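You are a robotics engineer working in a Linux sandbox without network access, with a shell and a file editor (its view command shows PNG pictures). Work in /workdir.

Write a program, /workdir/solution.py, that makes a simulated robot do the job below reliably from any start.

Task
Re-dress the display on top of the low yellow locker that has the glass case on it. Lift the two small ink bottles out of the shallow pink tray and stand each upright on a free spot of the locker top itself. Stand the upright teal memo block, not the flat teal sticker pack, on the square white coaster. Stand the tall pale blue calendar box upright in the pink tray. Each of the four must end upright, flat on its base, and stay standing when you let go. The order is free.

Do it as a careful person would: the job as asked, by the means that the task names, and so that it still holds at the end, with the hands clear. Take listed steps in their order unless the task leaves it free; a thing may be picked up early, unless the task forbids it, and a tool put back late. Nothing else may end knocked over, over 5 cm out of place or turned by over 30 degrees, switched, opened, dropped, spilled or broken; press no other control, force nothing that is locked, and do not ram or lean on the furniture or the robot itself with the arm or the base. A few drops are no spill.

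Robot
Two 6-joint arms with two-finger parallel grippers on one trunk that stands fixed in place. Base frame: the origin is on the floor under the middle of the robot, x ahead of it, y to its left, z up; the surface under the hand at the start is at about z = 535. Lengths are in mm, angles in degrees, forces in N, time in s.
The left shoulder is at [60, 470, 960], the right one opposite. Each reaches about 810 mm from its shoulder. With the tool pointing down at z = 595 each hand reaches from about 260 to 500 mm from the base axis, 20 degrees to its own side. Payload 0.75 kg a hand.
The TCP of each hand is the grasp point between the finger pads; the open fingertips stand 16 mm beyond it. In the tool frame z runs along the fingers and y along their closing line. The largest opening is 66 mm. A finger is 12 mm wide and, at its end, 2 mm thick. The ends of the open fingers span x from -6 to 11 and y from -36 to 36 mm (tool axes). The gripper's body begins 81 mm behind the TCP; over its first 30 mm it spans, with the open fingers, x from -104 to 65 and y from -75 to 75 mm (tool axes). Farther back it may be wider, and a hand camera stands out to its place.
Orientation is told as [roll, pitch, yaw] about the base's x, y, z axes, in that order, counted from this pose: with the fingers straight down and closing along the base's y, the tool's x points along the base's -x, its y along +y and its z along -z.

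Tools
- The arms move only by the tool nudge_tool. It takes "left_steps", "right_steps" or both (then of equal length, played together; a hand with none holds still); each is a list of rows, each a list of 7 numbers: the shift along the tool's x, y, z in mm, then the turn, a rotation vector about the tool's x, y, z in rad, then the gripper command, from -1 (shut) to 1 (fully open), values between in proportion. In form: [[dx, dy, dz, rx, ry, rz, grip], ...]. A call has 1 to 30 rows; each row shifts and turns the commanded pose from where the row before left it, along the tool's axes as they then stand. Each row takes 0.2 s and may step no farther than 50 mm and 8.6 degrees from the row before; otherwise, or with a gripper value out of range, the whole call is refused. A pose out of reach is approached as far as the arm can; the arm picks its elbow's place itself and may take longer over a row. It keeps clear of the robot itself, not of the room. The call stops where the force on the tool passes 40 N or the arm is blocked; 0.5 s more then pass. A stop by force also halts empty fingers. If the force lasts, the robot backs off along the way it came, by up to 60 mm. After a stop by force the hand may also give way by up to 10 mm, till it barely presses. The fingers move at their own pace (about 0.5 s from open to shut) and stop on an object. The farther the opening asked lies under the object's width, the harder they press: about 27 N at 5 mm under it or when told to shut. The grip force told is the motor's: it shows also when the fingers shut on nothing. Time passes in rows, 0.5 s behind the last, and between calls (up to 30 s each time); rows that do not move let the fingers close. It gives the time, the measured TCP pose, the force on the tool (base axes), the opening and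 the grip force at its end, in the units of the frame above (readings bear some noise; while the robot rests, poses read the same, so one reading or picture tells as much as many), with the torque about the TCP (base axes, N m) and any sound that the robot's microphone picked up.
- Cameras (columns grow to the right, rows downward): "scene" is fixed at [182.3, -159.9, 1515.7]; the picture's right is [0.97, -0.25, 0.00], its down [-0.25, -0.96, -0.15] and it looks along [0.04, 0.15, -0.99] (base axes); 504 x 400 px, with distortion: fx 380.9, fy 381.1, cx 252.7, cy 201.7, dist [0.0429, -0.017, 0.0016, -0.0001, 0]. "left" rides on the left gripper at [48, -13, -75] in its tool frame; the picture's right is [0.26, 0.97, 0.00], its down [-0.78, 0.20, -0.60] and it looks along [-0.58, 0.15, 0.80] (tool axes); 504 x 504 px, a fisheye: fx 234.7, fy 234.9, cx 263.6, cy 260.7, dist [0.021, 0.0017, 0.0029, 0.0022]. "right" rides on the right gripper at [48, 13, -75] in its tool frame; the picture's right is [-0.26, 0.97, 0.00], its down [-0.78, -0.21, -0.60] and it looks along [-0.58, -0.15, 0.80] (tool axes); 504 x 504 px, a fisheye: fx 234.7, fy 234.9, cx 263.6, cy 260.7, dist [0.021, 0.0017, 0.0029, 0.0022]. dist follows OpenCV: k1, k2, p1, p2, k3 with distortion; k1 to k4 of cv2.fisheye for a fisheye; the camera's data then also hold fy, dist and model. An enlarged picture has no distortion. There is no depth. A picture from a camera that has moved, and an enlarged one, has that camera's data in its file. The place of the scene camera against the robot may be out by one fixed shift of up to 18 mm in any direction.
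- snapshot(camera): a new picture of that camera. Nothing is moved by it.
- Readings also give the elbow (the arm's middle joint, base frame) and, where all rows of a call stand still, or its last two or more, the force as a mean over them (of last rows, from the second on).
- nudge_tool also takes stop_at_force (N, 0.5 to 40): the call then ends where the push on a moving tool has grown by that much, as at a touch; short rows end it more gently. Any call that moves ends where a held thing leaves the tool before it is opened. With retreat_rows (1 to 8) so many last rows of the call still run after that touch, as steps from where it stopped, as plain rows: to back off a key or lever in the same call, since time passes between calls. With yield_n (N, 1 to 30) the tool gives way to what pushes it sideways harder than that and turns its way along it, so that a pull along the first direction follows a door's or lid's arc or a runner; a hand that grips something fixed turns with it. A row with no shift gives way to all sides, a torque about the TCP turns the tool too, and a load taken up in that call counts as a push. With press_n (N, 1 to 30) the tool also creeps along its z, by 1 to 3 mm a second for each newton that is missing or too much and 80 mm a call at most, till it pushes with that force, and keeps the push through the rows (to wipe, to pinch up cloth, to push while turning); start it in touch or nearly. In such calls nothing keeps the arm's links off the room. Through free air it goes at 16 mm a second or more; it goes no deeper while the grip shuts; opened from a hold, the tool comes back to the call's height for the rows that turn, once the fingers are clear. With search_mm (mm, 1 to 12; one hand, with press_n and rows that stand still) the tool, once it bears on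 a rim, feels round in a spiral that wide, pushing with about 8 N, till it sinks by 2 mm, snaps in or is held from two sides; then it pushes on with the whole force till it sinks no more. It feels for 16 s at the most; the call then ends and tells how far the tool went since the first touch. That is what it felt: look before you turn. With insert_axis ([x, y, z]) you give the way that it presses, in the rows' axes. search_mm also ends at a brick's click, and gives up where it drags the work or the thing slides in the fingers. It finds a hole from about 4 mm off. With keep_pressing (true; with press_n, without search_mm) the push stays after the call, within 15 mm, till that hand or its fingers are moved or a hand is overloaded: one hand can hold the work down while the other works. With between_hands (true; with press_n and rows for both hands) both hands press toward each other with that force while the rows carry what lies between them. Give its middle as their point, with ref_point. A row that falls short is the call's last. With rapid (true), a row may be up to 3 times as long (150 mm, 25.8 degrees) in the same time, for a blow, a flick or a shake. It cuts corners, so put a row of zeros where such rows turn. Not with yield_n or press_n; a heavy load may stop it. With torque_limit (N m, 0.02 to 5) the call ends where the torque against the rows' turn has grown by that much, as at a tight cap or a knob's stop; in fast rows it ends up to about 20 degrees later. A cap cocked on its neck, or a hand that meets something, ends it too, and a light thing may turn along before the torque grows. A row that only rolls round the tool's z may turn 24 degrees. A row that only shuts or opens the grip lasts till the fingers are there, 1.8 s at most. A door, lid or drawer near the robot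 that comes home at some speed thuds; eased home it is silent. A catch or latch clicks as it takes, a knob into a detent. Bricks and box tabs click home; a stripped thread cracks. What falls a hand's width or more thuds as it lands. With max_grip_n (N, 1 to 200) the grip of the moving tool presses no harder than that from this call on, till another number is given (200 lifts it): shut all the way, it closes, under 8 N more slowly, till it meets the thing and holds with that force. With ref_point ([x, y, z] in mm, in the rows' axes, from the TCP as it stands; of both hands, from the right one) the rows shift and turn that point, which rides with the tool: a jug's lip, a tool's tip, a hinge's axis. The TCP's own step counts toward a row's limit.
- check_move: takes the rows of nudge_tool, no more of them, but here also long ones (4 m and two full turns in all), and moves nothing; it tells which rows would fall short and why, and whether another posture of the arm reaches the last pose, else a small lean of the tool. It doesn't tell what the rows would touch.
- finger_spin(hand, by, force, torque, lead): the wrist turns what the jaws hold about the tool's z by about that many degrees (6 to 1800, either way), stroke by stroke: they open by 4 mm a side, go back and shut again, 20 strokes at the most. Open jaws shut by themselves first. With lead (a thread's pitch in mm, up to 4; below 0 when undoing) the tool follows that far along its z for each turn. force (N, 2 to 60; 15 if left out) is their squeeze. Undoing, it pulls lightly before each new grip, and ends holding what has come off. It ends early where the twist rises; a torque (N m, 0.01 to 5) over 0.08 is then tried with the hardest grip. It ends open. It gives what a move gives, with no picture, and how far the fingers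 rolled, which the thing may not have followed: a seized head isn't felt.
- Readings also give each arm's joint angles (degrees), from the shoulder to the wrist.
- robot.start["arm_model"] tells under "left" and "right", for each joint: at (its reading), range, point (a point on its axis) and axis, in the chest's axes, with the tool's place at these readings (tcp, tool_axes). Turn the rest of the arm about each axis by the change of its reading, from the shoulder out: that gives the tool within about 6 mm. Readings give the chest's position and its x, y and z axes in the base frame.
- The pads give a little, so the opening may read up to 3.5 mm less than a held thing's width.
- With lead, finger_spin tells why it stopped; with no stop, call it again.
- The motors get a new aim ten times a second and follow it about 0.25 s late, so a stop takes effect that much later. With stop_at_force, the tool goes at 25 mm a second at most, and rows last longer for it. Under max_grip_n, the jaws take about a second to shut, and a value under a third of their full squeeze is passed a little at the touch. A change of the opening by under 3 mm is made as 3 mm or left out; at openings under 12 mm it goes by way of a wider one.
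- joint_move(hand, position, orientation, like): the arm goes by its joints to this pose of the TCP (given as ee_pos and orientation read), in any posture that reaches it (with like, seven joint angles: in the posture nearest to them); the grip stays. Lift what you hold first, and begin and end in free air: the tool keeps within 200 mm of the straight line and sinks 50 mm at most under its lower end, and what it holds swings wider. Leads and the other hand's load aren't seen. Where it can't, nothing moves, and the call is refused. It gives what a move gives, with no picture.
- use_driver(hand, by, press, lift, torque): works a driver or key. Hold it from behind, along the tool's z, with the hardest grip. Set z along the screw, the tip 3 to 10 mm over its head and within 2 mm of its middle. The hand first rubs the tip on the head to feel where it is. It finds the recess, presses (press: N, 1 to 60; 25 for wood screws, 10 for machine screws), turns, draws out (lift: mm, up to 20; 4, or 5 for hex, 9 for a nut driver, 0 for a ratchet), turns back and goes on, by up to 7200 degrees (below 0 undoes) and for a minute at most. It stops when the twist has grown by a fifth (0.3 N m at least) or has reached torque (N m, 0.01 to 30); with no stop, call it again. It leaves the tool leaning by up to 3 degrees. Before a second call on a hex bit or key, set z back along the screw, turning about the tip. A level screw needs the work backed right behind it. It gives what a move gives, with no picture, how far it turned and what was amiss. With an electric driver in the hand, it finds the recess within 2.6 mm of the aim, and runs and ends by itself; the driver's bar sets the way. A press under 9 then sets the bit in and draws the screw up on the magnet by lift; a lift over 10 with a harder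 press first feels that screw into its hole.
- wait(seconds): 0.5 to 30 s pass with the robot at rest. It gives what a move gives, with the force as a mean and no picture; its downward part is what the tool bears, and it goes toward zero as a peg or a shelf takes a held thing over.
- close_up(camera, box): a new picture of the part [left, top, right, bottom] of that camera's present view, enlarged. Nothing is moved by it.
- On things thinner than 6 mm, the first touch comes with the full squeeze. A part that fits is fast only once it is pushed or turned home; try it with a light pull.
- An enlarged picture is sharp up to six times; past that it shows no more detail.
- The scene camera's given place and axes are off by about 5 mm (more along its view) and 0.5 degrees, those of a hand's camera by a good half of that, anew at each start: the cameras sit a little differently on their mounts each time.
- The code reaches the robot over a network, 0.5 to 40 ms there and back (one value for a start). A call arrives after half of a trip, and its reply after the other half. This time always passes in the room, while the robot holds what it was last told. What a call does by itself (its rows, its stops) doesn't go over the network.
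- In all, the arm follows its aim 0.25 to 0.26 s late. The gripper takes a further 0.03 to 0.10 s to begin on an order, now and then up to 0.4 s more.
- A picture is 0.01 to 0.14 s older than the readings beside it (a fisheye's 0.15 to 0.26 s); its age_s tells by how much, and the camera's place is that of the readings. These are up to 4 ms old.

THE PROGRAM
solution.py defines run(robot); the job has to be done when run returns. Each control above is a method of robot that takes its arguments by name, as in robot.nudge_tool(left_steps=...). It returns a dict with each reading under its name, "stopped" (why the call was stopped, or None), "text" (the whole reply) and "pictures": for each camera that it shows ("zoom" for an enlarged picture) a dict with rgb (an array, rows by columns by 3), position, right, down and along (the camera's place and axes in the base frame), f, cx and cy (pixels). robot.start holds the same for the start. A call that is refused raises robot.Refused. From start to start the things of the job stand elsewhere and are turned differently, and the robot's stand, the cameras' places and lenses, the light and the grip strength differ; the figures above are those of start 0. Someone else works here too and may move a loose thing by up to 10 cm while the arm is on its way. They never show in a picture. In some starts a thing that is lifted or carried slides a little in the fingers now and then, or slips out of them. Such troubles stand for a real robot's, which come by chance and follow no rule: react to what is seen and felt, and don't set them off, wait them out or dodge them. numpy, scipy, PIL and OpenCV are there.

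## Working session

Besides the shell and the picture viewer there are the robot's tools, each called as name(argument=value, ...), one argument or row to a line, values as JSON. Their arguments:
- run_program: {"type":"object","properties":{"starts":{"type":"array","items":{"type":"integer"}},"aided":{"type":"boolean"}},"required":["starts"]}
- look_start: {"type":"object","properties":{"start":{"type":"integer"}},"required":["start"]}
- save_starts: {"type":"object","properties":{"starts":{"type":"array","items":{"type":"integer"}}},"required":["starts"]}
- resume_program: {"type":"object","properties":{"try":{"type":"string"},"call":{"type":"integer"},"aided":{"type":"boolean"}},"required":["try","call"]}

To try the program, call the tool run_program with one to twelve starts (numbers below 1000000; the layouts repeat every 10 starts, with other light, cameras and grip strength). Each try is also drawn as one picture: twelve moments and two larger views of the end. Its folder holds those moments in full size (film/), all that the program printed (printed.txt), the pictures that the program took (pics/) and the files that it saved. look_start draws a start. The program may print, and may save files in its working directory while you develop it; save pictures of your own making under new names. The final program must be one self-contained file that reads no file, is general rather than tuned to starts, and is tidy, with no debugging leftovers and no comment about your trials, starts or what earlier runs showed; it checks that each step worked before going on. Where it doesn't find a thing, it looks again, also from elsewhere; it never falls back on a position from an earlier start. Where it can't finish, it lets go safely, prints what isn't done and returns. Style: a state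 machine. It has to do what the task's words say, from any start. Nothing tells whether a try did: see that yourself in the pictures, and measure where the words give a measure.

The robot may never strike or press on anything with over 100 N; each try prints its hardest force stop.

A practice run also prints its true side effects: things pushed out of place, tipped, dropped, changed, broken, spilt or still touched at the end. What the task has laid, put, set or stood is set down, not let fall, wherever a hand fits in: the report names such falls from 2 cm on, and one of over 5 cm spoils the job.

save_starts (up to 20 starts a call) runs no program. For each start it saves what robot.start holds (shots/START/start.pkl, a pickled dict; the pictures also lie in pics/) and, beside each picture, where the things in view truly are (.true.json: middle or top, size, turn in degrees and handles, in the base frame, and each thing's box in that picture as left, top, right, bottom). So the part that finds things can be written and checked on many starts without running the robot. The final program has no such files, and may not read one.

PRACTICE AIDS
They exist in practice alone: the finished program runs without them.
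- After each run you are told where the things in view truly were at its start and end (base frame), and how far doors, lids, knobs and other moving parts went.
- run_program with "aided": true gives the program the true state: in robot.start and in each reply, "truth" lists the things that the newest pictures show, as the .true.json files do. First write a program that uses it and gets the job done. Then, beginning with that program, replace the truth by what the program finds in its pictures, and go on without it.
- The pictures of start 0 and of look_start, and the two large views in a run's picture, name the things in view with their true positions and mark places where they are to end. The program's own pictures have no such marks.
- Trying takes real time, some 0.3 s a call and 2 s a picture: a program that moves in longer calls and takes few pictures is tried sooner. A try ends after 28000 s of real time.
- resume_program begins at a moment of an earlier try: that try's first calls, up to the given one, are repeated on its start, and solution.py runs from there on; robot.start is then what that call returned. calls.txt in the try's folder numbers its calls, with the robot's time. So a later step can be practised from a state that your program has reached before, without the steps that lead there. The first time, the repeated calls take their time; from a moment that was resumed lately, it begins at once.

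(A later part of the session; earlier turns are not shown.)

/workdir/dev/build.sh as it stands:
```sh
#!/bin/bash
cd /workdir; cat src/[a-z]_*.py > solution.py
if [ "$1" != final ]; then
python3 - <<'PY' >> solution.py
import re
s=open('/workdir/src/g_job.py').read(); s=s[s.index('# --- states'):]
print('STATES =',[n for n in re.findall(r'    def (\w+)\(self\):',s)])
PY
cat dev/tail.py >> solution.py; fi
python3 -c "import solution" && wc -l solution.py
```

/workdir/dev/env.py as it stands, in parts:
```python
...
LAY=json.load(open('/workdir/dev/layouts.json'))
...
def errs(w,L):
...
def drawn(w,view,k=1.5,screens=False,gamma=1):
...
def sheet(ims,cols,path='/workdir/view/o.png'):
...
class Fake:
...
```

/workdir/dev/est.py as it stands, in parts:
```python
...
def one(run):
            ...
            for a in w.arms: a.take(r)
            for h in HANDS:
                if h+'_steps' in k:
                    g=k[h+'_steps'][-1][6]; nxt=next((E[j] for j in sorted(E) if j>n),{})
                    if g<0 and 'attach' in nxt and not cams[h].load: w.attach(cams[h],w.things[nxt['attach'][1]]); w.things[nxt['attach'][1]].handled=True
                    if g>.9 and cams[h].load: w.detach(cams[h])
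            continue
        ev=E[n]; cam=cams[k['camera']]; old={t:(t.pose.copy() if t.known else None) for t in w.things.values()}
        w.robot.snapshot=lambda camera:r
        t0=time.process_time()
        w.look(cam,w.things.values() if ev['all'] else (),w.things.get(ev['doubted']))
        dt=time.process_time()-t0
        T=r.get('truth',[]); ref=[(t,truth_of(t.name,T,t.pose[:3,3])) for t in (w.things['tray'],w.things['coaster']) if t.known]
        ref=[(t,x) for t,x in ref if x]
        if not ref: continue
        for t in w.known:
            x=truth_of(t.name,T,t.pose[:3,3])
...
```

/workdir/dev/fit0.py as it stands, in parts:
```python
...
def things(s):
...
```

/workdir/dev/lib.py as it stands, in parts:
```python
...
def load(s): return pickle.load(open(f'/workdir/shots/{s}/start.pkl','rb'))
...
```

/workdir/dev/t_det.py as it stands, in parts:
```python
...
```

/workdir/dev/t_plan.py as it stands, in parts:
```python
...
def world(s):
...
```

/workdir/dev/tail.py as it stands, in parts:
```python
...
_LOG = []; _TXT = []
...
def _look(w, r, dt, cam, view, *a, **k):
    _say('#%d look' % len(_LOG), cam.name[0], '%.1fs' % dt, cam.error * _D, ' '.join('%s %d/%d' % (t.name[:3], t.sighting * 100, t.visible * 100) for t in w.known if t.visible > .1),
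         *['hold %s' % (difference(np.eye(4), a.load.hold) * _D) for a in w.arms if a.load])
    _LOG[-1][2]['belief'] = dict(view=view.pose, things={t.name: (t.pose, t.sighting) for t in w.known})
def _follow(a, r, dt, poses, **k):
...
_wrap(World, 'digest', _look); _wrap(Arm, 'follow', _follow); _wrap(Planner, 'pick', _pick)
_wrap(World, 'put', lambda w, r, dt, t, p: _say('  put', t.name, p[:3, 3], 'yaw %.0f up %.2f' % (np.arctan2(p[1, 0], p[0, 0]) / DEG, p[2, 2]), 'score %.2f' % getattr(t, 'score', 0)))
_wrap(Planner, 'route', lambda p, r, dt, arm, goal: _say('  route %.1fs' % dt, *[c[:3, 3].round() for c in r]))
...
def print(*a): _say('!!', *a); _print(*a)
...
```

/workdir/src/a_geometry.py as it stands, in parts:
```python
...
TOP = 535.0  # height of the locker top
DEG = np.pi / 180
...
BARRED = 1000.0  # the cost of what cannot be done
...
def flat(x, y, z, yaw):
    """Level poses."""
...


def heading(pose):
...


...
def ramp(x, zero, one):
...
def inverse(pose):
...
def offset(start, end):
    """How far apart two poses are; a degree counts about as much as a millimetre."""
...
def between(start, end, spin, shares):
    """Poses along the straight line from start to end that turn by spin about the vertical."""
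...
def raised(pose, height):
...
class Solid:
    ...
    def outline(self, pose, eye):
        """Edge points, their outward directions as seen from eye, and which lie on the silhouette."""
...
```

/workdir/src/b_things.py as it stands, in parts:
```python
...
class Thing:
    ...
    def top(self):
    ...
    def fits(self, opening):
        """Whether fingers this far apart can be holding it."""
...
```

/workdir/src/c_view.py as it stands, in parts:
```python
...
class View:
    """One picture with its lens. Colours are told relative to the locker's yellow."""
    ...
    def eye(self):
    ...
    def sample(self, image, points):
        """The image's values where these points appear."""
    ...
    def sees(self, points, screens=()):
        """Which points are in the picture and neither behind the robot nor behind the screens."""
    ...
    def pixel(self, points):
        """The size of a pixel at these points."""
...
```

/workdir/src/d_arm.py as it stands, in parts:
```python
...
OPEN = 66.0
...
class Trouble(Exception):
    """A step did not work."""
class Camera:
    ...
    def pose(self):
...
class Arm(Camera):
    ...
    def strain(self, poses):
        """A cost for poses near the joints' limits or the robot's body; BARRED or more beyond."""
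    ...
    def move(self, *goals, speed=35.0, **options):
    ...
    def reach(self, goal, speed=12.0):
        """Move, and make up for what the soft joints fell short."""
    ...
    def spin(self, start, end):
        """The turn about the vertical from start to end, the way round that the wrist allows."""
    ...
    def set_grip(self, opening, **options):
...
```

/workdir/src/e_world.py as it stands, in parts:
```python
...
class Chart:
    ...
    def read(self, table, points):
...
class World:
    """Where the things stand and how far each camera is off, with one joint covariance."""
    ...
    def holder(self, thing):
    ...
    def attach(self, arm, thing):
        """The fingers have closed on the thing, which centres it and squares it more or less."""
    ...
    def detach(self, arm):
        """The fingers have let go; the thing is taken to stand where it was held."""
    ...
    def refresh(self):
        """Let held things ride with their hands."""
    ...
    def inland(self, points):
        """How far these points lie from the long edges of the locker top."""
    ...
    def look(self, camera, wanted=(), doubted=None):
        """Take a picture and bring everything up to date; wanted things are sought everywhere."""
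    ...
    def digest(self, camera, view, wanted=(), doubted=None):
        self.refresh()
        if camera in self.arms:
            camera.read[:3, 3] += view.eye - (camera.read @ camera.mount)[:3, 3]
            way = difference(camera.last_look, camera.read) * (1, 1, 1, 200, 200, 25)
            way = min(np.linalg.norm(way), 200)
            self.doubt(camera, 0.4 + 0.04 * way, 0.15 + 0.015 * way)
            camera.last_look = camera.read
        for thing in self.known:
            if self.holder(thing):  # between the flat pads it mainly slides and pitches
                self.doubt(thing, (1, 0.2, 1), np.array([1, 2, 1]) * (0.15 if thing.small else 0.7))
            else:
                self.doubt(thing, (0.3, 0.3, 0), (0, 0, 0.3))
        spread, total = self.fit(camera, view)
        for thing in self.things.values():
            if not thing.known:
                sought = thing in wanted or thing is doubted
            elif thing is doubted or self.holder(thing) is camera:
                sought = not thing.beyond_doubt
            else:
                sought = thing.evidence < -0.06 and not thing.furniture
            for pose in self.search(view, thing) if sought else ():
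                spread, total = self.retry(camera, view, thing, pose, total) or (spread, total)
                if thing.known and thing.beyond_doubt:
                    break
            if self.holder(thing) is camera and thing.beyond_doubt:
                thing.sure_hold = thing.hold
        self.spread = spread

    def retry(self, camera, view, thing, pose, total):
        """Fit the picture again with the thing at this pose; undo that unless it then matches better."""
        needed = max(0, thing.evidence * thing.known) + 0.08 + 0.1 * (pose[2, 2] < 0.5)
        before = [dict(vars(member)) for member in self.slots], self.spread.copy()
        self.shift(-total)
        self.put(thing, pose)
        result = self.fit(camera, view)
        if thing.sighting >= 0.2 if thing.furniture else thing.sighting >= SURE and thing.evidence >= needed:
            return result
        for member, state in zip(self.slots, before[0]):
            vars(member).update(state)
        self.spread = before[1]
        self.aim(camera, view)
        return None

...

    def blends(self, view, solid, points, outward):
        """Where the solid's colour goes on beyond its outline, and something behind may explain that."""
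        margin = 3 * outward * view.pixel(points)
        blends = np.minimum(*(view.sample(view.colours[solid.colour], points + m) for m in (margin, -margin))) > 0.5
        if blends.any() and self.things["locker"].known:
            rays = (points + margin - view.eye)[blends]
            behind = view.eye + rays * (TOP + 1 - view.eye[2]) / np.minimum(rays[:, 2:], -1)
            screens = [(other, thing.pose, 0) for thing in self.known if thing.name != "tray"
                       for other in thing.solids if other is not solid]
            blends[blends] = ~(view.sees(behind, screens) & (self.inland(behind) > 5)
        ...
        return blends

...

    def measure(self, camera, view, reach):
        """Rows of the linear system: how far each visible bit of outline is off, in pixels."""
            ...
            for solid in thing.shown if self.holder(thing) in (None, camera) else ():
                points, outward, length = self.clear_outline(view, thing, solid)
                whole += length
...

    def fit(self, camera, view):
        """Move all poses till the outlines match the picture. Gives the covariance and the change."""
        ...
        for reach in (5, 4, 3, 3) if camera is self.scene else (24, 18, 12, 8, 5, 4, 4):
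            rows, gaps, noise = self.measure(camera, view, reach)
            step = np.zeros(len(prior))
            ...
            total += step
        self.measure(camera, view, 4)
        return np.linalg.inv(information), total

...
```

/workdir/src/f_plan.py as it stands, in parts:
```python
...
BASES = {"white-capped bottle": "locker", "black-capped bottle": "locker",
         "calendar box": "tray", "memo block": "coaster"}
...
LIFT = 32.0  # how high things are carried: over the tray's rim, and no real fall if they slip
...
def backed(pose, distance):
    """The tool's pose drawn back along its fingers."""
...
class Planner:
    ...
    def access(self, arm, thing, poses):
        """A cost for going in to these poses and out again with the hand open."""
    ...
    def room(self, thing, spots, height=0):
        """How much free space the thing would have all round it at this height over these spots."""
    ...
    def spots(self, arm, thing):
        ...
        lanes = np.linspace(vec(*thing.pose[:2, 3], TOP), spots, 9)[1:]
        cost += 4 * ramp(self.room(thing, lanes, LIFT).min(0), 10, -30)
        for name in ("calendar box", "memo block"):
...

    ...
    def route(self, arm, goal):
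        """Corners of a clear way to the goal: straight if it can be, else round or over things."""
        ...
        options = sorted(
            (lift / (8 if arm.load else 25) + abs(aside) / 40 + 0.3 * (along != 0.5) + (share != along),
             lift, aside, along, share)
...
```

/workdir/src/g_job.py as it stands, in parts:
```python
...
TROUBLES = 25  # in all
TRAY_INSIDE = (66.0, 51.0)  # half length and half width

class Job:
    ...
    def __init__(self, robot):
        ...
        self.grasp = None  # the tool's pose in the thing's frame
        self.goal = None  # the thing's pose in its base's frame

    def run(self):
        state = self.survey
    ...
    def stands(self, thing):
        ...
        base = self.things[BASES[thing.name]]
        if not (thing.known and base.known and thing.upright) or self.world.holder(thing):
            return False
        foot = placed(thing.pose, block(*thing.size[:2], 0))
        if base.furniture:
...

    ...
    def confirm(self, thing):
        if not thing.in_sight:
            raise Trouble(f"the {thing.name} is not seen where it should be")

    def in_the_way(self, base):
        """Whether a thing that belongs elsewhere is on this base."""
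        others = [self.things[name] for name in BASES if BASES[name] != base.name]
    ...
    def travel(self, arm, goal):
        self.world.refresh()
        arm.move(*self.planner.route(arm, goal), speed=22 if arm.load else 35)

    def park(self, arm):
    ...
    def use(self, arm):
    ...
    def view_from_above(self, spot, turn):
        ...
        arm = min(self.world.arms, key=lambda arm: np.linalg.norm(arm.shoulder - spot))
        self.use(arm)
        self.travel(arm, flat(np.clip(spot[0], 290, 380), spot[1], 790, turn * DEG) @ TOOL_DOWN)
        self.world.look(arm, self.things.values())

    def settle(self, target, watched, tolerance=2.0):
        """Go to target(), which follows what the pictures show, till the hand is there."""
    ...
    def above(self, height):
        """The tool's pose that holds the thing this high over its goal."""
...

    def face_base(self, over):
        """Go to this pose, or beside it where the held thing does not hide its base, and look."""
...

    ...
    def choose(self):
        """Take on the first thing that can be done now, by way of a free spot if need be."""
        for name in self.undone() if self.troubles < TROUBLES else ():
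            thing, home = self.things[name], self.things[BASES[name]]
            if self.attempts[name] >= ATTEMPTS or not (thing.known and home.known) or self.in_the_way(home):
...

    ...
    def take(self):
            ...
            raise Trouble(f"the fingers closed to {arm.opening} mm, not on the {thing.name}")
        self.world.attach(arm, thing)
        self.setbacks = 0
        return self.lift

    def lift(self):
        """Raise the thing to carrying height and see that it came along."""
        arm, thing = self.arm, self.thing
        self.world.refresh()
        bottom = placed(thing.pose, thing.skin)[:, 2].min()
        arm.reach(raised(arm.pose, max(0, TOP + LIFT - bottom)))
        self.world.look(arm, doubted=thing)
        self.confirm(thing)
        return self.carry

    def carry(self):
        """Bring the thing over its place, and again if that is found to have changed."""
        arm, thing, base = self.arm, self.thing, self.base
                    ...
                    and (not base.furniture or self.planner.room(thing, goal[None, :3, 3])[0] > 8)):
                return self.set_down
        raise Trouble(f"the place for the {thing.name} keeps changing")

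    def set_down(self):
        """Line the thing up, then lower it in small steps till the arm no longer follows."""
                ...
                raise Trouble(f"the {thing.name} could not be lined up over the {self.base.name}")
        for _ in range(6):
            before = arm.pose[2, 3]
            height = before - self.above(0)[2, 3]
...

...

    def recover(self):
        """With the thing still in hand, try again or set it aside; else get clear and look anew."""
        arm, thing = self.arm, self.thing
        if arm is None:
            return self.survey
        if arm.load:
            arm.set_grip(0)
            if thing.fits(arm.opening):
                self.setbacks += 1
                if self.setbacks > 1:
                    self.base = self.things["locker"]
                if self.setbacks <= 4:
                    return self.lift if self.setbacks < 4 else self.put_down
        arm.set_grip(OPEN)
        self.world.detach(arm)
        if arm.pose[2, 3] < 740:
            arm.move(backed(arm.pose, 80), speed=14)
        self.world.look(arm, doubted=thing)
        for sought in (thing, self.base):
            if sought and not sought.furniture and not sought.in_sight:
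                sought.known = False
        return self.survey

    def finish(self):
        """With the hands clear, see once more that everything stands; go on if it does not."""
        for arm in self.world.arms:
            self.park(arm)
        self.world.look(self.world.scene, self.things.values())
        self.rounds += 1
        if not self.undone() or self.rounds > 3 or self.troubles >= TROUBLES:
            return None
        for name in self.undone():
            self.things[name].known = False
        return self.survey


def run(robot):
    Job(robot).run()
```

View /workdir/view/o.png

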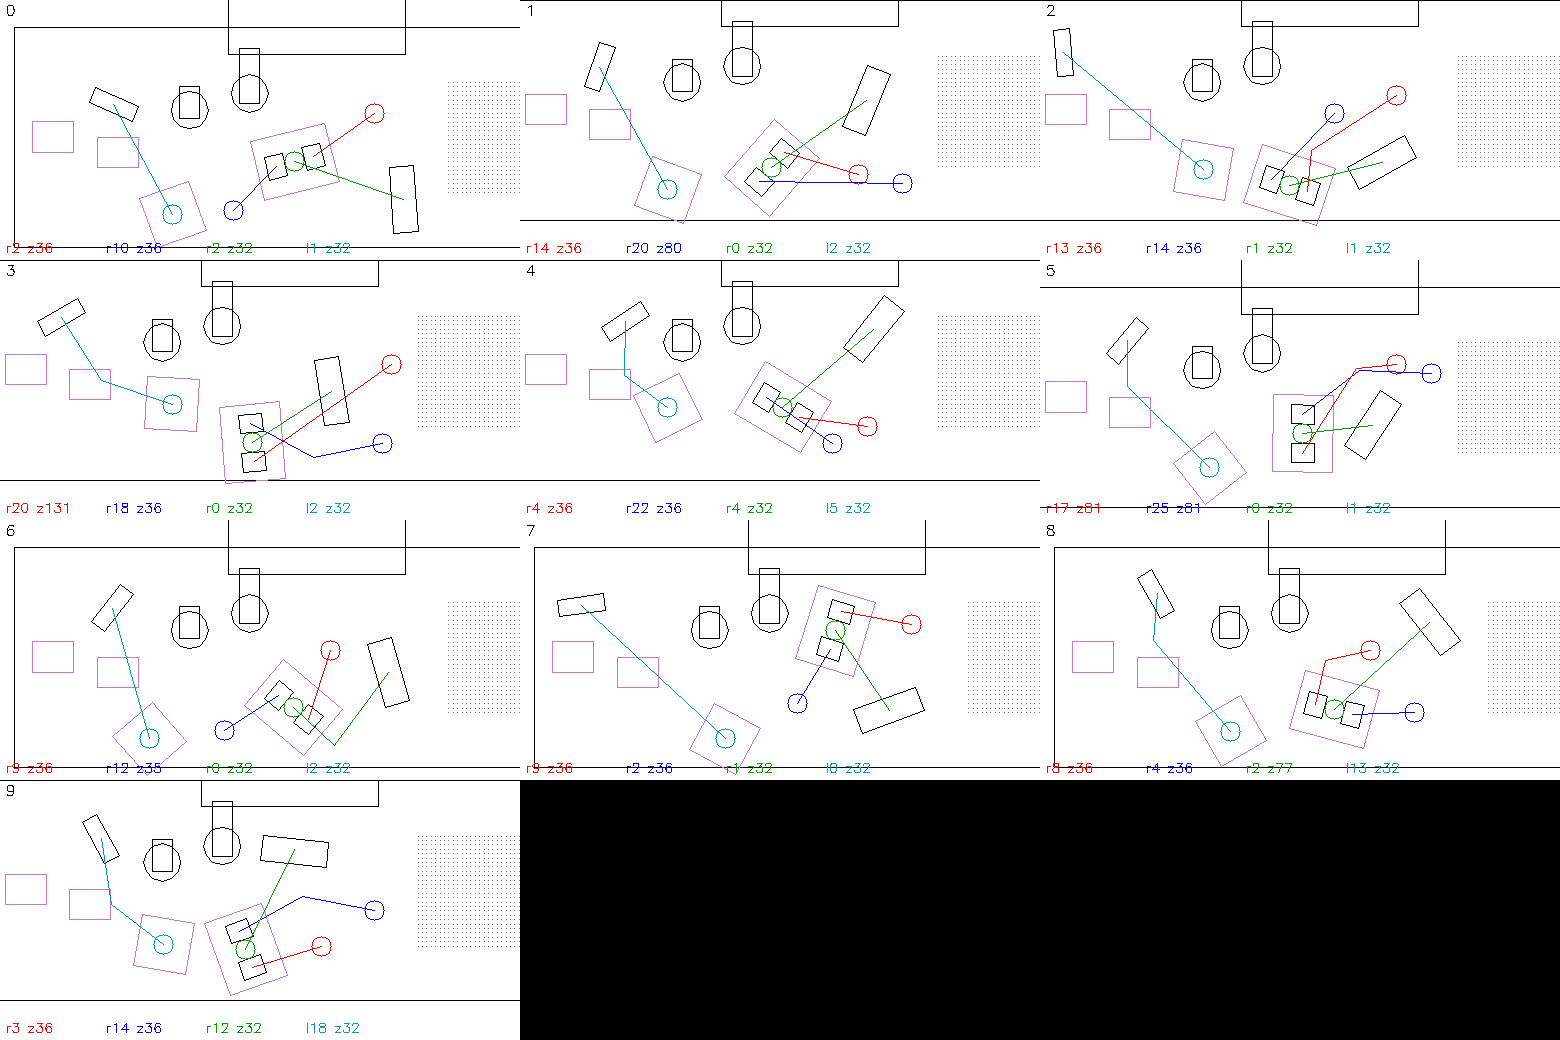

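```bash
cd /workdir && python3 - <<'EOF'
def sub(path, a, b, cnt=1):
    s=open(path).read(); assert a in s, (path,a); open(path,'w').write(s.replace(a,b,cnt))
P='src/f_plan.py'; J='src/g_job.py'
sub(P,'lift / (8 if arm.load else 25)','lift / (5 if arm.load else 25)')
sub(P,'cost += 4 * ramp(self.room(thing, lanes, LIFT).min(0), 10, -30)','cost += 10 * ramp(self.room(thing, lanes, LIFT).min(0), 10, -40)')
sub(J,'''TRAY_INSIDE =''','''LEG = 50.0  # how far a thing is carried between two looks
TRAY_INSIDE =''')
sub(J,'''        self.goal = None  # the thing's pose in its base's frame
''','''        self.goal = None  # the thing's pose in its base's frame
        self.first_hold = self.planned_hold = None  # how it sat in the fingers: when taken, when lifted
''')
sub(J,'''        if not (thing.known and base.known and thing.upright) or self.world.holder(thing):
            return False
''','''        if not (thing.known and base.known) or thing.pose[2, 2] < np.cos(3.2 * DEG) or self.world.holder(thing):
            return False
''')
sub(J,'''            raise Trouble(f"the {thing.name} is not seen where it should be")
''','''            raise Trouble(f"the {thing.name} is not seen where it should be")
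        if self.world.holder(thing) and offset(self.planned_hold, thing.hold) > 13:
            raise Trouble(f"the {thing.name} slid in the fingers")
''')
sub(J,'''        self.world.refresh()
        arm.move(*self.planner.route(arm, goal), speed=22 if arm.load else 35)
''','''        """Go by a clear way; with a load, in short legs and with a look at it between them."""
        self.world.refresh()
        corners = self.planner.route(arm, goal)
        if not arm.load:
            return arm.move(*corners)
        stops = []
        for a, b in zip([arm.pose] + corners, corners):
            legs = int(offset(a, b) / LEG) + 1
            stops += list(between(a, b, arm.spin(a, b), np.arange(1, legs + 1) / legs))
        for stop in stops[:-1]:
            if offset(arm.pose, stop) > 12:
                arm.move(stop, speed=14)
                self.world.look(arm)
                self.confirm(arm.load)
        arm.move(goal, speed=14)
''')
s=open(J).read()
s=s.replace('''                    self.use(arm)
                    return self.approach''','''                    self.use(arm)
                    return self.approach''')
s=s.replace('''        """Take on the first thing that can be done now, by way of a free spot if need be."""
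''','''        """Take on the first thing that can be done now, by way of a free spot if need be."""
        self.planner.hurried = False
''')
a=s.index('        self.world.attach(arm, thing)'); b=s.index('    def carry(self')
s=s[:a]+'''        self.world.attach(arm, thing)
        self.first_hold, self.setbacks = thing.hold, 0
        return self.lift

    def lift(self):
        """Raise the thing to carrying height and see that it came along."""
        arm, thing = self.arm, self.thing
        self.world.refresh()
        self.planned_hold = thing.hold
        arm.reach(raised(arm.pose, max(0, TOP + LIFT - thing.bottom)))
        self.world.look(arm)
        self.confirm(thing)
        self.planned_hold = thing.hold
        return self.carry

'''+s[b:]
s=s.replace('''                return self.set_down
        raise Trouble(f"the place for''','''                return self.line_up
        raise Trouble(f"the place for''')
a=s.index('    def set_down(self'); b=s.index('        for _ in range(6):\n            before')
s=s[:a]+'''    def line_up(self):
        """Bring the thing right over its place, still clear of any rim."""
        self.arm.move(self.above(LIFT + TOP - (self.base.pose @ self.goal)[2, 3]), speed=12)
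        self.hover(18)
        return self.set_down

    def set_down(self):
        """Lower the thing in small steps till the arm no longer follows."""
        arm, thing = self.arm, self.thing
        self.hover(6)
'''+s[b:]
s=s.replace('''    def face_base(self, over):''','''    def hover(self, height):
        if not self.settle(lambda: self.above(height), self.thing):
            raise Trouble(f"the {self.thing.name} could not be lined up over the {self.base.name}")

    def face_base(self, over):''')
a=s.index('    def recover(self'); b=s.index('    def finish(self')
s=s[:a]+'''    def recover(self):
        """Feel whether the thing is still in hand."""
        if self.arm is None:
            return self.survey
        if self.arm.load:
            self.arm.set_grip(0)
            if self.thing.fits(self.arm.opening) and self.setbacks < 6:
                return self.try_again
        return self.back_off

    def try_again(self):
        """Go on with the thing in hand; set it aside if it has slid far or the trouble comes back."""
        thing, locker = self.thing, self.things["locker"]
        self.world.refresh()
        self.setbacks += 1
        if self.setbacks > 4:
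            return self.put_down
        here = flat(*thing.pose[:2, 3], TOP, heading(thing.pose))
        if (thing.in_sight and thing.upright and offset(self.first_hold, thing.hold) > 20
                and self.planner.room(thing, here[None, :3, 3], clear=True)[0] > 0):
            end = (here @ inverse(thing.hold))[None]
            if self.arm.strain(end)[0] + self.planner.access(self.arm, thing, end)[0] < BARRED:
                self.base, self.goal, self.planned_hold = locker, inverse(locker.pose) @ here, thing.hold
                return self.set_down
        if self.setbacks > 2:
            self.base, self.planner.hurried = locker, True
        return self.lift

    def back_off(self):
        """Get clear with the hand open, and give up what is no longer seen where it was."""
        arm = self.arm
        arm.set_grip(OPEN)
        self.world.detach(arm)
        if arm.pose[2, 3] < 740:
            arm.move(backed(arm.pose, 80), speed=14)
        self.world.look(arm, doubted=self.thing)
        for sought in (self.thing, self.base):
            if sought and not sought.furniture and not sought.in_sight:
                sought.known = False
        return self.survey

'''+s[b:]
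s=s.replace('''        self.rounds += 1
''','''        self.rounds += 1
        for name in {*BASES, *BASES.values()} - {"locker"}:
            self.things[name].known &= self.things[name].evidence > -0.15
''')
s=s.replace("thing.in_sight and thing.upright and offset","thing.in_sight and thing.pose[2, 2] > 0.8 and offset").replace(", clear=True)",")")
open(J,'w').write(s)

# event logging for replays
s=open('dev/tail.py').read()
s=s.replace("'score %.2f' % getattr(t, 'score', 0)","''")
s=s.replace("    _LOG[-1][2]['belief'] = dict(","    _LOG[-1][2]['args'] = (bool(len(a[0])), a[1].name if a[1] else None)\n    _LOG[-1][2]['belief'] = dict(")
open('dev/tail.py','w').write(s)
EOF
python3 dev/t_plan.py 2>/dev/null | cut -c1-200; OMP_NUM_THREADS=1 OPENBLAS_NUM_THREADS=1 python3 dev/est.py '008*' '010*' -v; python3 dev/t_det.py 'range(60)' 2>&1 | tail -5
```

```text
0 whi r c3 lean6 skew0 r2,2 z36 1s [ 454. -300.] | bla r c10 lean6 skew0 r2,2 z36 1s [278. -44.] | cal r c2 lean18 skew0 r2,2 z32 0s | mem l c2 lean6 skew0 r2,2 z32 0s
1 whi r c15 lean4 skew4 r2,2 z36 1s [ 342. -236.] | bla r c24 lean13 skew4 r2,3 z80 2s [ 326. -316.] | cal r c1 lean0 skew0 r2,2 z32 0s | mem l c2 lean12 skew0 r2,2 z32 0s
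2 whi r c15 lean0 skew0 r2,3 z36 1s [ 486. -268.] | bla r c15 lean12 skew0 r2,3 z36 1s [ 454. -156.] | cal r c1 lean6 skew0 r2,2 z32 0s | mem l c1 lean12 skew0 r2,2 z32 0s
3 whi r c23 lean6 skew0 r2,3 z36 2s [ 358. -316.] | bla r c21 lean18 skew0 r2,2 z36 1s [ 342. -172.] | cal r c0 lean0 skew0 r2,3 z32 1s | mem l c3 lean12 skew0 r2,3 z32 0s
4 whi r c4 lean6 skew0 r2,2 z36 1s [ 358. -252.] | bla r c22 lean18 skew0 r2,3 z36 1s [ 326. -188.] | cal r c5 lean0 skew0 r2,2 z32 1s | mem l c6 lean24 skew0 r2,3 z32 0s
5 whi r c20 leannan skew0 r2,4 z81 2s [ 470. -268.] | bla r c26 lean18 skew0 r2,2 z36 1s [ 470. -140.] | cal r c0 lean6 skew0 r2,2 z32 0s | mem l c2 lean6 skew0 r2,3 z32 0s
6 whi r c10 lean6 skew0 r2,2 z36 1s [ 422. -220.] | bla r c13 lean18 skew0 r2,2 z35 1s [278. -28.] | cal r c1 lean6 skew0 r2,3 z32 1s | mem l c3 lean12 skew0 r2,2 z32 0s
7 whi r c10 lean18 skew0 r2,2 z36 1s [ 470. -332.] | bla r c3 lean6 skew0 r2,2 z36 1s [ 326. -124.] | cal r c2 lean18 skew0 r2,2 z32 0s | mem l c1 lean6 skew0 r2,2 z32 0s
8 whi r c10 lean0 skew0 r2,3 z36 1s [ 422. -220.] | bla r c4 lean12 skew0 r2,2 z36 1s [ 310. -300.] | cal r c3 lean6 skew0 r2,3 z77 2s | mem l c13 lean18 skew-4 r2,3 z32 1s
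9 whi r c4 lean6 skew0 r2,2 z36 1s [ 358. -204.] | bla r c14 lean18 skew0 r2,3 z36 0s [ 438. -284.] | cal r c12 lean18 skew-4 r2,2 z32 0s | mem l c19 lean18 skew4 r2,3 z32 0s
mean look time 0.57
white free 71 xy [0.6 1.3 3.5] z [0.1 0.2 0.2] yaw [ 1.2  2.  10.4] tilt [0.  0.1 0.1] sight [60. 79. 91.] vis [52. 64. 77.]
white held 78 xy [1.8 4.3 6.6] z [0.7 2.2 6.2] yaw [1.1 1.9 3.7] tilt [0.7 1.4 3.4] sight [67. 83. 97.] vis [41. 52. 57.]
black free 66 xy [0.6 1.6 2.8] z [0.1 0.2 0.2] yaw [0.7 2.1 5.4] tilt [0.1 0.2 0.2] sight [59. 71. 87.] vis [32. 42. 59.]
black held 76 xy [1.9 5.5 8.7] z [0.6 2.9 6.7] yaw [0.5 1.7 2.3] tilt [0.6 1.7 4.1] sight [74. 83. 90.] vis [25. 36. 43.]
calen free 70 xy [ 0.9  2.6 45.4] z [0.2 0.3 2.1] yaw [0.3 0.7 1.1] tilt [0.2 0.5 0.8] sight [ 94. 100. 100.] vis [ 73.  86. 100.]
calen held 74 xy [ 1.2  2.3 44.5] z [0.6 1.3 2.3] yaw [0.3 0.8 1. ] tilt [0.4 0.9 3.2] sight [ 95. 100. 100.] vis [33. 50. 60.]
memo free 69 xy [3.  4.5 7.5] z [0.3 0.6 1.3] yaw [0.5 1.  1.3] tilt [0.1 0.4 1.5] sight [ 75.  82. 100.] vis [ 92.  92. 100.]
memo held 75 xy [0.8 3.1 7. ] z [0.6 1.4 4.5] yaw [0.4 0.9 1.1] tilt [0.5 0.9 3.4] sight [ 50.  90. 100.] vis [45. 50. 65.]
23 bad
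08s4 #21 approach white e[-1  0  0] yaw 10 tilt 0/0 sight 71/79
10s0 #114 set_down white e[ -50 -142  -18] yaw -11 tilt 0/1 sight 84/29 JUMP
10s0 #155 release white e[ -75 -168    0] yaw -6 tilt 0/0 sight 83/27 JUMP
10s3 #74 lift memo * e[3 6 1] yaw 0 tilt 1/0 sight 100/67
10s5 #86 carry black* e[-5 -4 -6] yaw -2 tilt 19/20 sight 95/47
10s5 #91 set_down black* e[-4 -4 -7] yaw -2 tilt 20/21 sight 86/52
10s5 #95 set_down black* e[-4 -4 -6] yaw -1 tilt 19/20 sight 86/52
10s5 #99 set_down black* e[-4 -3 -6] yaw -2 tilt 20/20 sight 90/50
10s5 #103 set_down black* e[-5 -4 -5] yaw -2 tilt 19/20 sight 86/50
10s5 #105 set_down black* e[-4 -3 -5] yaw -2 tilt 19/20 sight 86/50
10s5 #111 release black e[0 1 0] yaw -2 tilt 0/0 sight 73/59 JUMP
10s7 #43 set_down white* e[-3  2 -6] yaw -0 tilt 8/8 sight 100/52
10s7 #81 carry black* e[ 6 -6  3] yaw -1 tilt 2/2 sight 86/50
10s7 #86 set_down black* e[ 6 -5  3] yaw -0 tilt 0/2 sight 86/50
10s7 #88 set_down black* e[ 4 -5  3] yaw -0 tilt 0/2 sight 86/50
10s7 #149 approach memo  e[5 5 0] yaw -1 tilt 0/0 sight 100/100
10s7 #153 approach memo  e[5 5 0] yaw -1 tilt 0/0 sight 100/100
10s7 #156 approach memo  e[6 5 0] yaw -1 tilt 0/0 sight 100/100
10s9 #146 carry calen* e[40 13  0] yaw 0 tilt 12/12 sight 96/60
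10s9 #148 lift calen* e[41 13  0] yaw -0 tilt 12/12 sight 100/60
10s9 #150 lift calen* e[42 14 -1] yaw -0 tilt 12/12 sight 100/60
10s9 #152 lift calen* e[42 14 -1] yaw -0 tilt 12/12 sight 100/60
10s9 #157 release calen e[43 14 -1] yaw 0 tilt 0/0 sight 98/100
Traceback (most recent call last):
  File "/workdir/dev/t_det.py", line 10, in <module>
    if bad or 'all' in sys.argv or E['locker'] is None: print(s,{k[:5]:round(w.things[k].score,2) for k in E if k[:5] in bad},bad or '')
                                                                             ^^^^^^^^^^^^^^^^^
AttributeError: 'Thing' object has no attribute 'score'
```

```bash
cd /workdir && sed -i 's/{k\[:5\]:round(w.things\[k\].score,2) for k in E if k\[:5\] in bad},//' dev/t_det.py && python3 dev/dbg.py 010_start9 146 148 | head -30; python3 dev/dbg.py 010_start0 111 114 155; python3 dev/t_det.py 'range(60)' 2>&1 | cut -c1-150 | tail -40
```

```text
  search tray 3/54 
   retry [300. -50. 535.  16.   1.] -> [338.3 -37.7 535.1  18.2   1. ] 90/43 True
  search calendar box 28/70 [-11.8   0.7  88.    0.9 162.3  -5.5]
   retry [-11.8   0.7  88.    0.9 162.3  -5.5] -> [-15.2   4.2  86.3  -0.1 161.  -11.7] 38/62 False
   retry [-16.6   0.  123.9  -0.2 161.    1.5] -> [-24.9  -1.4 123.2   1.2 158.3   8.9] 96/60 True
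# 146 hold [-24.9  -1.4 123.2   1.2 158.3   8.9] 96/60
# 148 hold [-26.1  -1.6 123.1   1.1 157.5   9.2] 100/60
  search white-capped bottle 0/13 
   retry [ 381. -429.  535.  168.    1.] -> [ 387.1 -439.9  535.   167.6    1. ] 84/29 True
# 114 hold [  0.8   1.4  33.2 121.9 124.6  -6.4] 100/36
  search white-capped bottle 26/52 
   retry [ 385.  -444.1  535.1  157.8    1. ] -> [ 381.3 -461.2  535.1  174.2    1. ] 83/27 True
# 155
1 {'locke': [-1.0, -25.0, 0.0]}
3 {'coast': [19.0, -315.0, 16.0]}
9 {'locke': [1.0, 48.0, 0.0]}
12 {'coast': [-1.0, -353.0, 39.0]}
14 {'locke': [-1.0, -18.0, 0.0]}
19 {'locke': [-2.0, -67.0, 0.0]}
20 {'coast': [55.0, -443.0, -17.0]}
22 {'coast': [1.0, -356.0, 37.0]}
23 {'coast': [1.0, -320.0, 12.0]}
32 {'locke': [-3.0, -13.0, 0.0]}
36 {'tray': [0.0, 13.0, 0.0], 'coast': [124.0, -450.0, -13.0]}
38 {'coast': [179.0, -411.0, 7.0]}
43 {'locke': [-0.0, -16.0, 0.0]}
48 {'locke': [-0.0, -15.0, -0.0]}
55 {'locke': [-0.0, -60.0, 0.0]}
```

View /workdir/view/o.png

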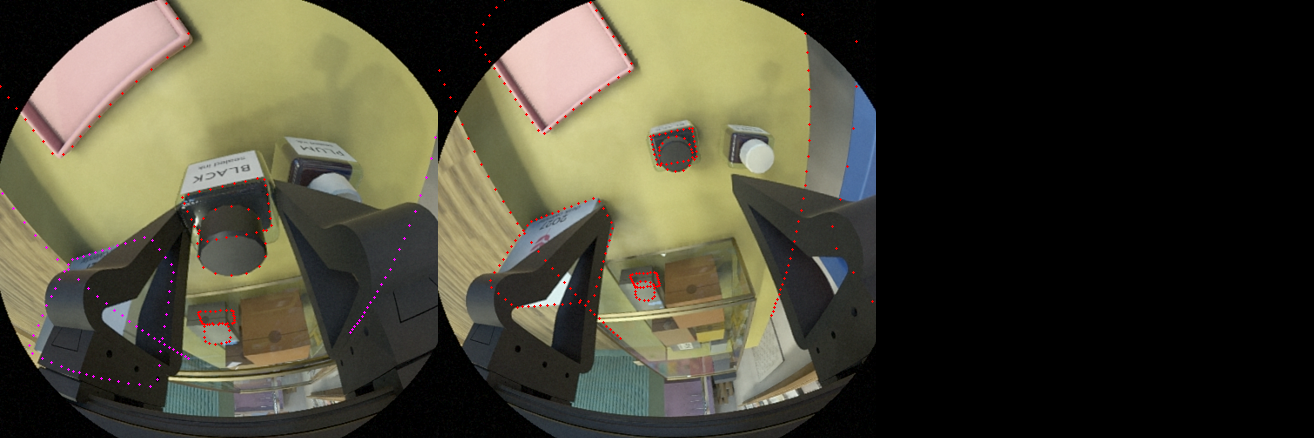

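```bash
cd /workdir && cat > dev/v.py <<'EOF'
exec(open('/workdir/dev/env.py').read())
import multiprocessing as mp
def f(s):
    st=load(s); w=World(Fake(st)); v=View(st['pictures']['scene']); w.digest(w.scene,v,w.things.values())
    E=errs(w,LAY[str(s%10)]); 
    return [(n,np.hypot(*e[:2])<30,w.things[n].evidence,w.things[n].sighting,w.things[n].visible,s) for n,e in E.items() if e is not None],drawn(w,v,.87)
with mp.Pool(2) as p: R=p.map(f,range(60))
A=sum([r[0] for r in R],[])
np.set_printoptions(precision=2)
for n in {a[0] for a in A}:
    print(n,sum(a[0]==n and a[1] for a in A),np.percentile([a[2] for a in A if a[0]==n and a[1]],[0,10,50]),[np.round(a[2:],2) for a in A if a[0]==n and not a[1]])
sheet([R[i][1] for i in(3,12,20,36,38,19)],3)
EOF
OMP_NUM_THREADS=1 python3 dev/v.py
```

```text
coaster 41 [0.24 0.29 0.45] [array([0.14, 0.69, 0.76, 3.  ]), array([ 0.22,  0.87,  0.61, 12.  ]), array([ 0.24,  0.82,  0.74, 20.  ]), array([ 0.11,  0.67,  0.63, 22.  ]), array([ 0.24,  0.82,  0.74, 23.  ]), array([ 0.14,  0.74,  0.61, 36.  ]), array([ 0.13,  0.71,  0.63, 38.  ])]
white-capped bottle 1 [0.25 0.25 0.25] []
black-capped bottle 1 [0.19 0.19 0.19] []
tray 59 [0.14 0.26 0.46] [array([ 0.26,  0.93,  0.6 , 28.  ])]
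memo block 18 [0.1  0.18 0.24] []
calendar box 39 [0.12 0.27 0.46] [array([ 0.44,  1.  ,  0.88, 28.  ])]
```

View /workdir/view/o.png

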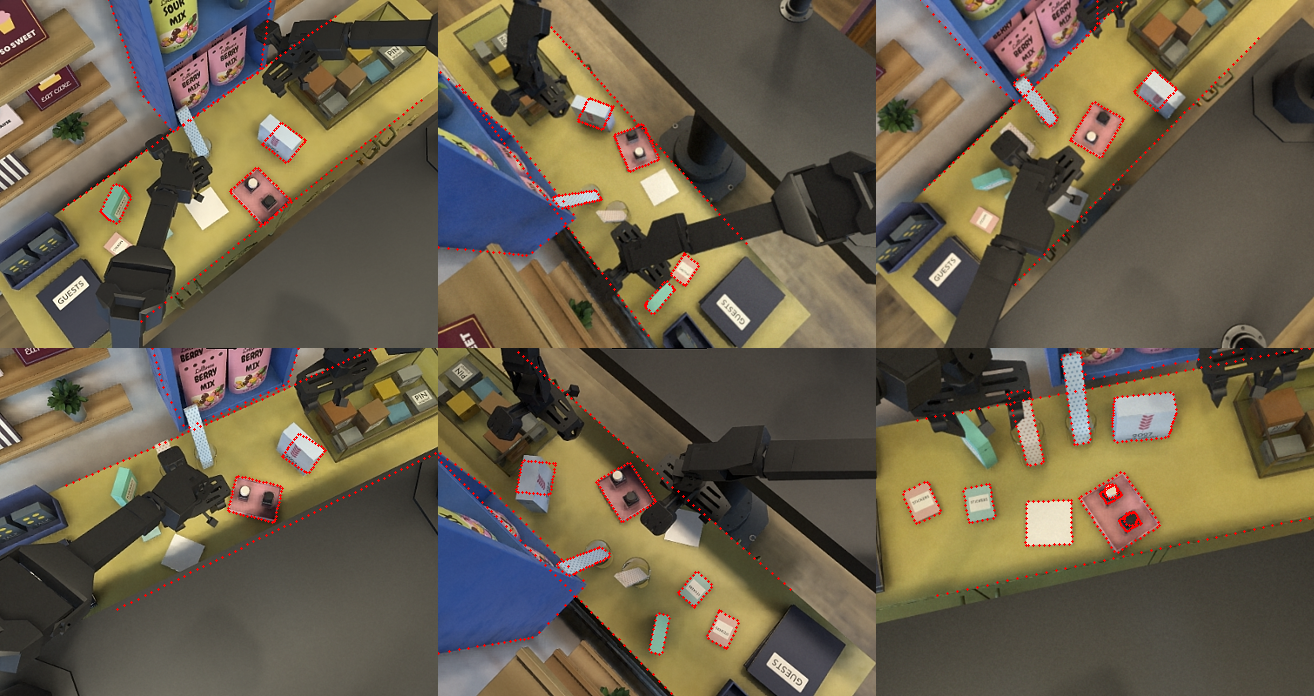

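```bash
cd /workdir && python3 - <<'EOF'
def sub(path, a, b, cnt=1):
    s=open(path).read(); assert a in s, (path,a); open(path,'w').write(s.replace(a,b,cnt))
W='src/e_world.py'
s=open(W).read(); a=s.index('    def blends(self'); b=s.index('    def measure(self')
s=s[:a]+'''    def blends(self, view, solid, points, outward, strict):
        """Where the solid's colour goes on beyond its outline and what is behind may account for that.

        That is any known thing and, unless strict, whatever is not the bare top."""
        margin = 3 * outward * view.pixel(points)
        colour = view.colours[solid.colour]
        blends = np.minimum(view.sample(colour, points + margin), view.sample(colour, points - margin)) > 0.5
        if blends.any():
            rays = (points + margin - view.eye)[blends]
            behind = view.eye + rays * (TOP + 1 - view.eye[2]) / np.minimum(rays[:, 2:], -1)
            plain = view.sees(behind, [(other, thing.pose, 0) for thing in self.known for other in thing.solids
                                       if other is not solid and thing.name != "tray" and not thing.furniture])
            if not strict:
                plain &= (self.inland(behind) > 5) & (self.chart.read(self.chart.to_clutter, behind) > 40)
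            blends[blends] = ~plain
        return blends

    def clear_outline(self, view, thing, solid, strict):
        """The points of the solid's outline that can show, their outward directions, and its full length."""
        points, outward, rim = solid.outline(thing.pose, view.eye)
        whole = rim.sum()
        screens = [(other, owner.pose, 0.5 if owner is thing else 1.5)
                   for owner in self.known for other in owner.shown if other is not solid]
        rim[rim] = view.sees(points[rim] + (0, 0, 2.5), screens)
        if rim.any() and not thing.furniture:
            rim[rim] = ~self.blends(view, solid, points[rim], outward[rim], strict)
        return points[rim], outward[rim], whole

'''+s[b:]
s=s.replace('def measure(self, camera, view, reach):','def measure(self, camera, view, reach, newcomer):')
s=s.replace('self.clear_outline(view, thing, solid)','self.clear_outline(view, thing, solid, thing is newcomer)')
s=s.replace('def fit(self, camera, view):','def fit(self, camera, view, newcomer=None):')
s=s.replace('self.measure(camera, view, reach)','self.measure(camera, view, reach, newcomer)').replace('self.measure(camera, view, 4)','self.measure(camera, view, 4, newcomer)')
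s=s.replace('''        needed = max(0, thing.evidence * thing.known) + 0.08 + 0.1 * (pose[2, 2] < 0.5)
''','''        needed = max(0.02, thing.evidence * thing.known) + 0.08 + 0.1 * (pose[2, 2] < 0.5)
        newcomer = None if self.holder(thing) or (thing.known and pose is thing.pose) else thing
''').replace('''        result = self.fit(camera, view)
        if thing.sighting''','''        result = self.fit(camera, view, newcomer)
        if thing.sighting''')
s=s.replace('''            if not thing.known:
                sought = thing in wanted or thing is doubted
''','''            if not thing.known:
                sought = (thing in wanted or thing is doubted) and (thing.furniture or self.things["locker"].known)
''')
open(W,'w').write(s)
EOF
sed -i 's/for i in(3,12,20,36,38,19)/for i in(3,12,28,36,38,19)/' dev/v.py; OMP_NUM_THREADS=1 python3 dev/v.py;  OMP_NUM_THREADS=1 OPENBLAS_NUM_THREADS=1 python3 dev/est.py '010_start[09]' -v
```

```text
coaster 41 [0.24 0.29 0.45] []
white-capped bottle 1 [0.25 0.25 0.25] []
black-capped bottle 1 [0.19 0.19 0.19] []
memo block 17 [0.16 0.19 0.25] []
calendar box 46 [0.12 0.26 0.46] [array([ 0.44,  1.  ,  0.88, 28.  ])]
tray 59 [0.14 0.26 0.46] [array([ 0.26,  0.93,  0.6 , 28.  ])]
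mean look time 0.67
white free 16 xy [0.5 0.9 1. ] z [0.2 0.2 0.2] yaw [1.3 2.2 2.9] tilt [0.  0.1 0.1] sight [83. 85. 94.] vis [57. 64. 70.]
white held 18 xy [1.2 2.6 3. ] z [0.6 1.6 1.9] yaw [0.9 1.9 2.2] tilt [0.7 1.1 1.4] sight [86. 90. 96.] vis [50. 54. 57.]
black free 16 xy [0.4 0.9 3.1] z [0.1 0.1 0.1] yaw [0.5 1.1 2. ] tilt [0.1 0.2 0.2] sight [65. 69. 82.] vis [41. 44. 49.]
black held 20 xy [1.4 2.4 3.3] z [0.6 1.  1. ] yaw [0.4 1.5 2.3] tilt [0.3 0.5 0.9] sight [ 78.  84. 100.] vis [25. 31. 41.]
calen free 26 xy [0.7 1.3 1.7] z [0.2 0.3 2.2] yaw [0.2 0.8 1. ] tilt [0.3 0.6 0.8] sight [ 94.  98. 100.] vis [73. 84. 97.]
calen held 28 xy [1.  1.7 2. ] z [0.6 1.8 2.2] yaw [0.2 0.7 0.8] tilt [0.5 2.  2.3] sight [ 95. 100. 100.] vis [33. 37. 55.]
memo free 11 xy [3.  3.9 4.4] z [0.1 0.3 0.4] yaw [0.1 0.4 0.9] tilt [0.1 0.3 0.5] sight [75. 80. 82.] vis [ 98. 100. 100.]
memo held 12 xy [1.1 2.8 3.7] z [0.5 1.7 2.8] yaw [0.4 0.8 0.9] tilt [0.8 1.7 3.4] sight [50. 90. 90.] vis [48. 50. 50.]
1 bad
10s0 #155 release white e[3 1 0] yaw 69 tilt 0/0 sight 100/43 JUMP
```

View /workdir/view/o.png

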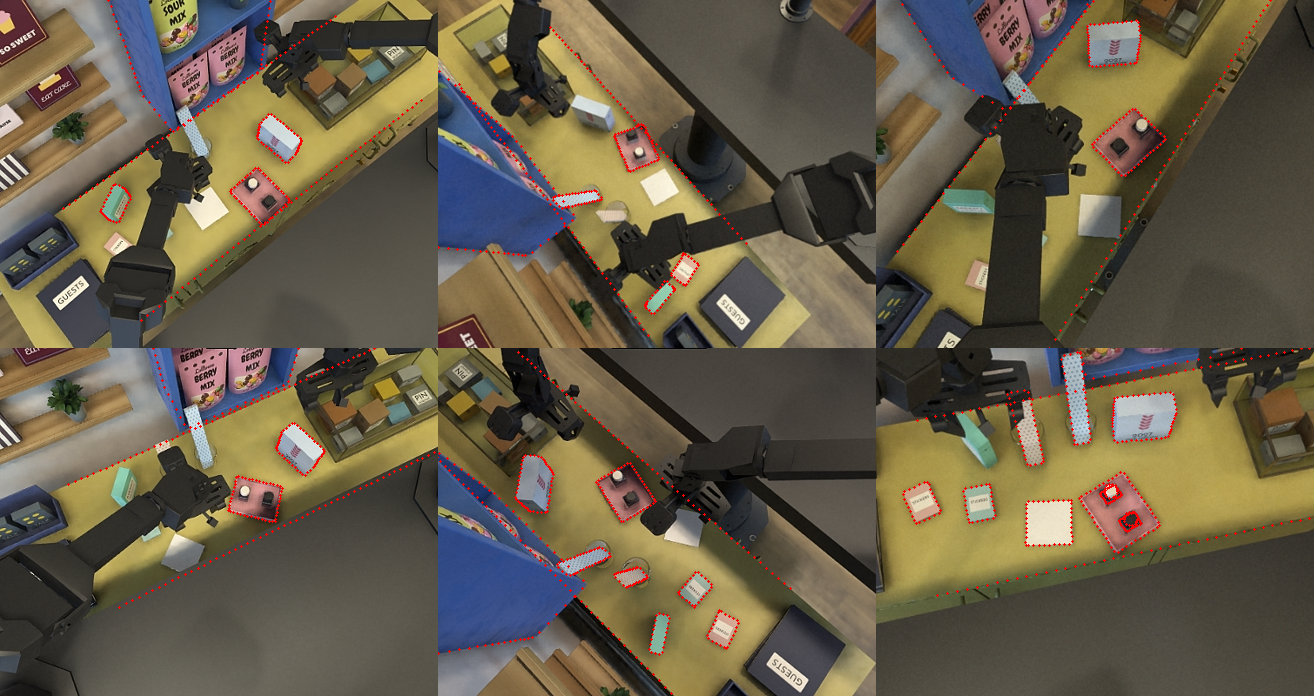

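```bash
cd /workdir && sed -i "s/        w.robot.snapshot=lambda camera:r/        w.robot.snapshot=lambda camera:r\n        if 'args' in r: ev['all'],ev['doubted']=r['args']/" dev/est.py && dev/build.sh
```

```text
1562 solution.py
```

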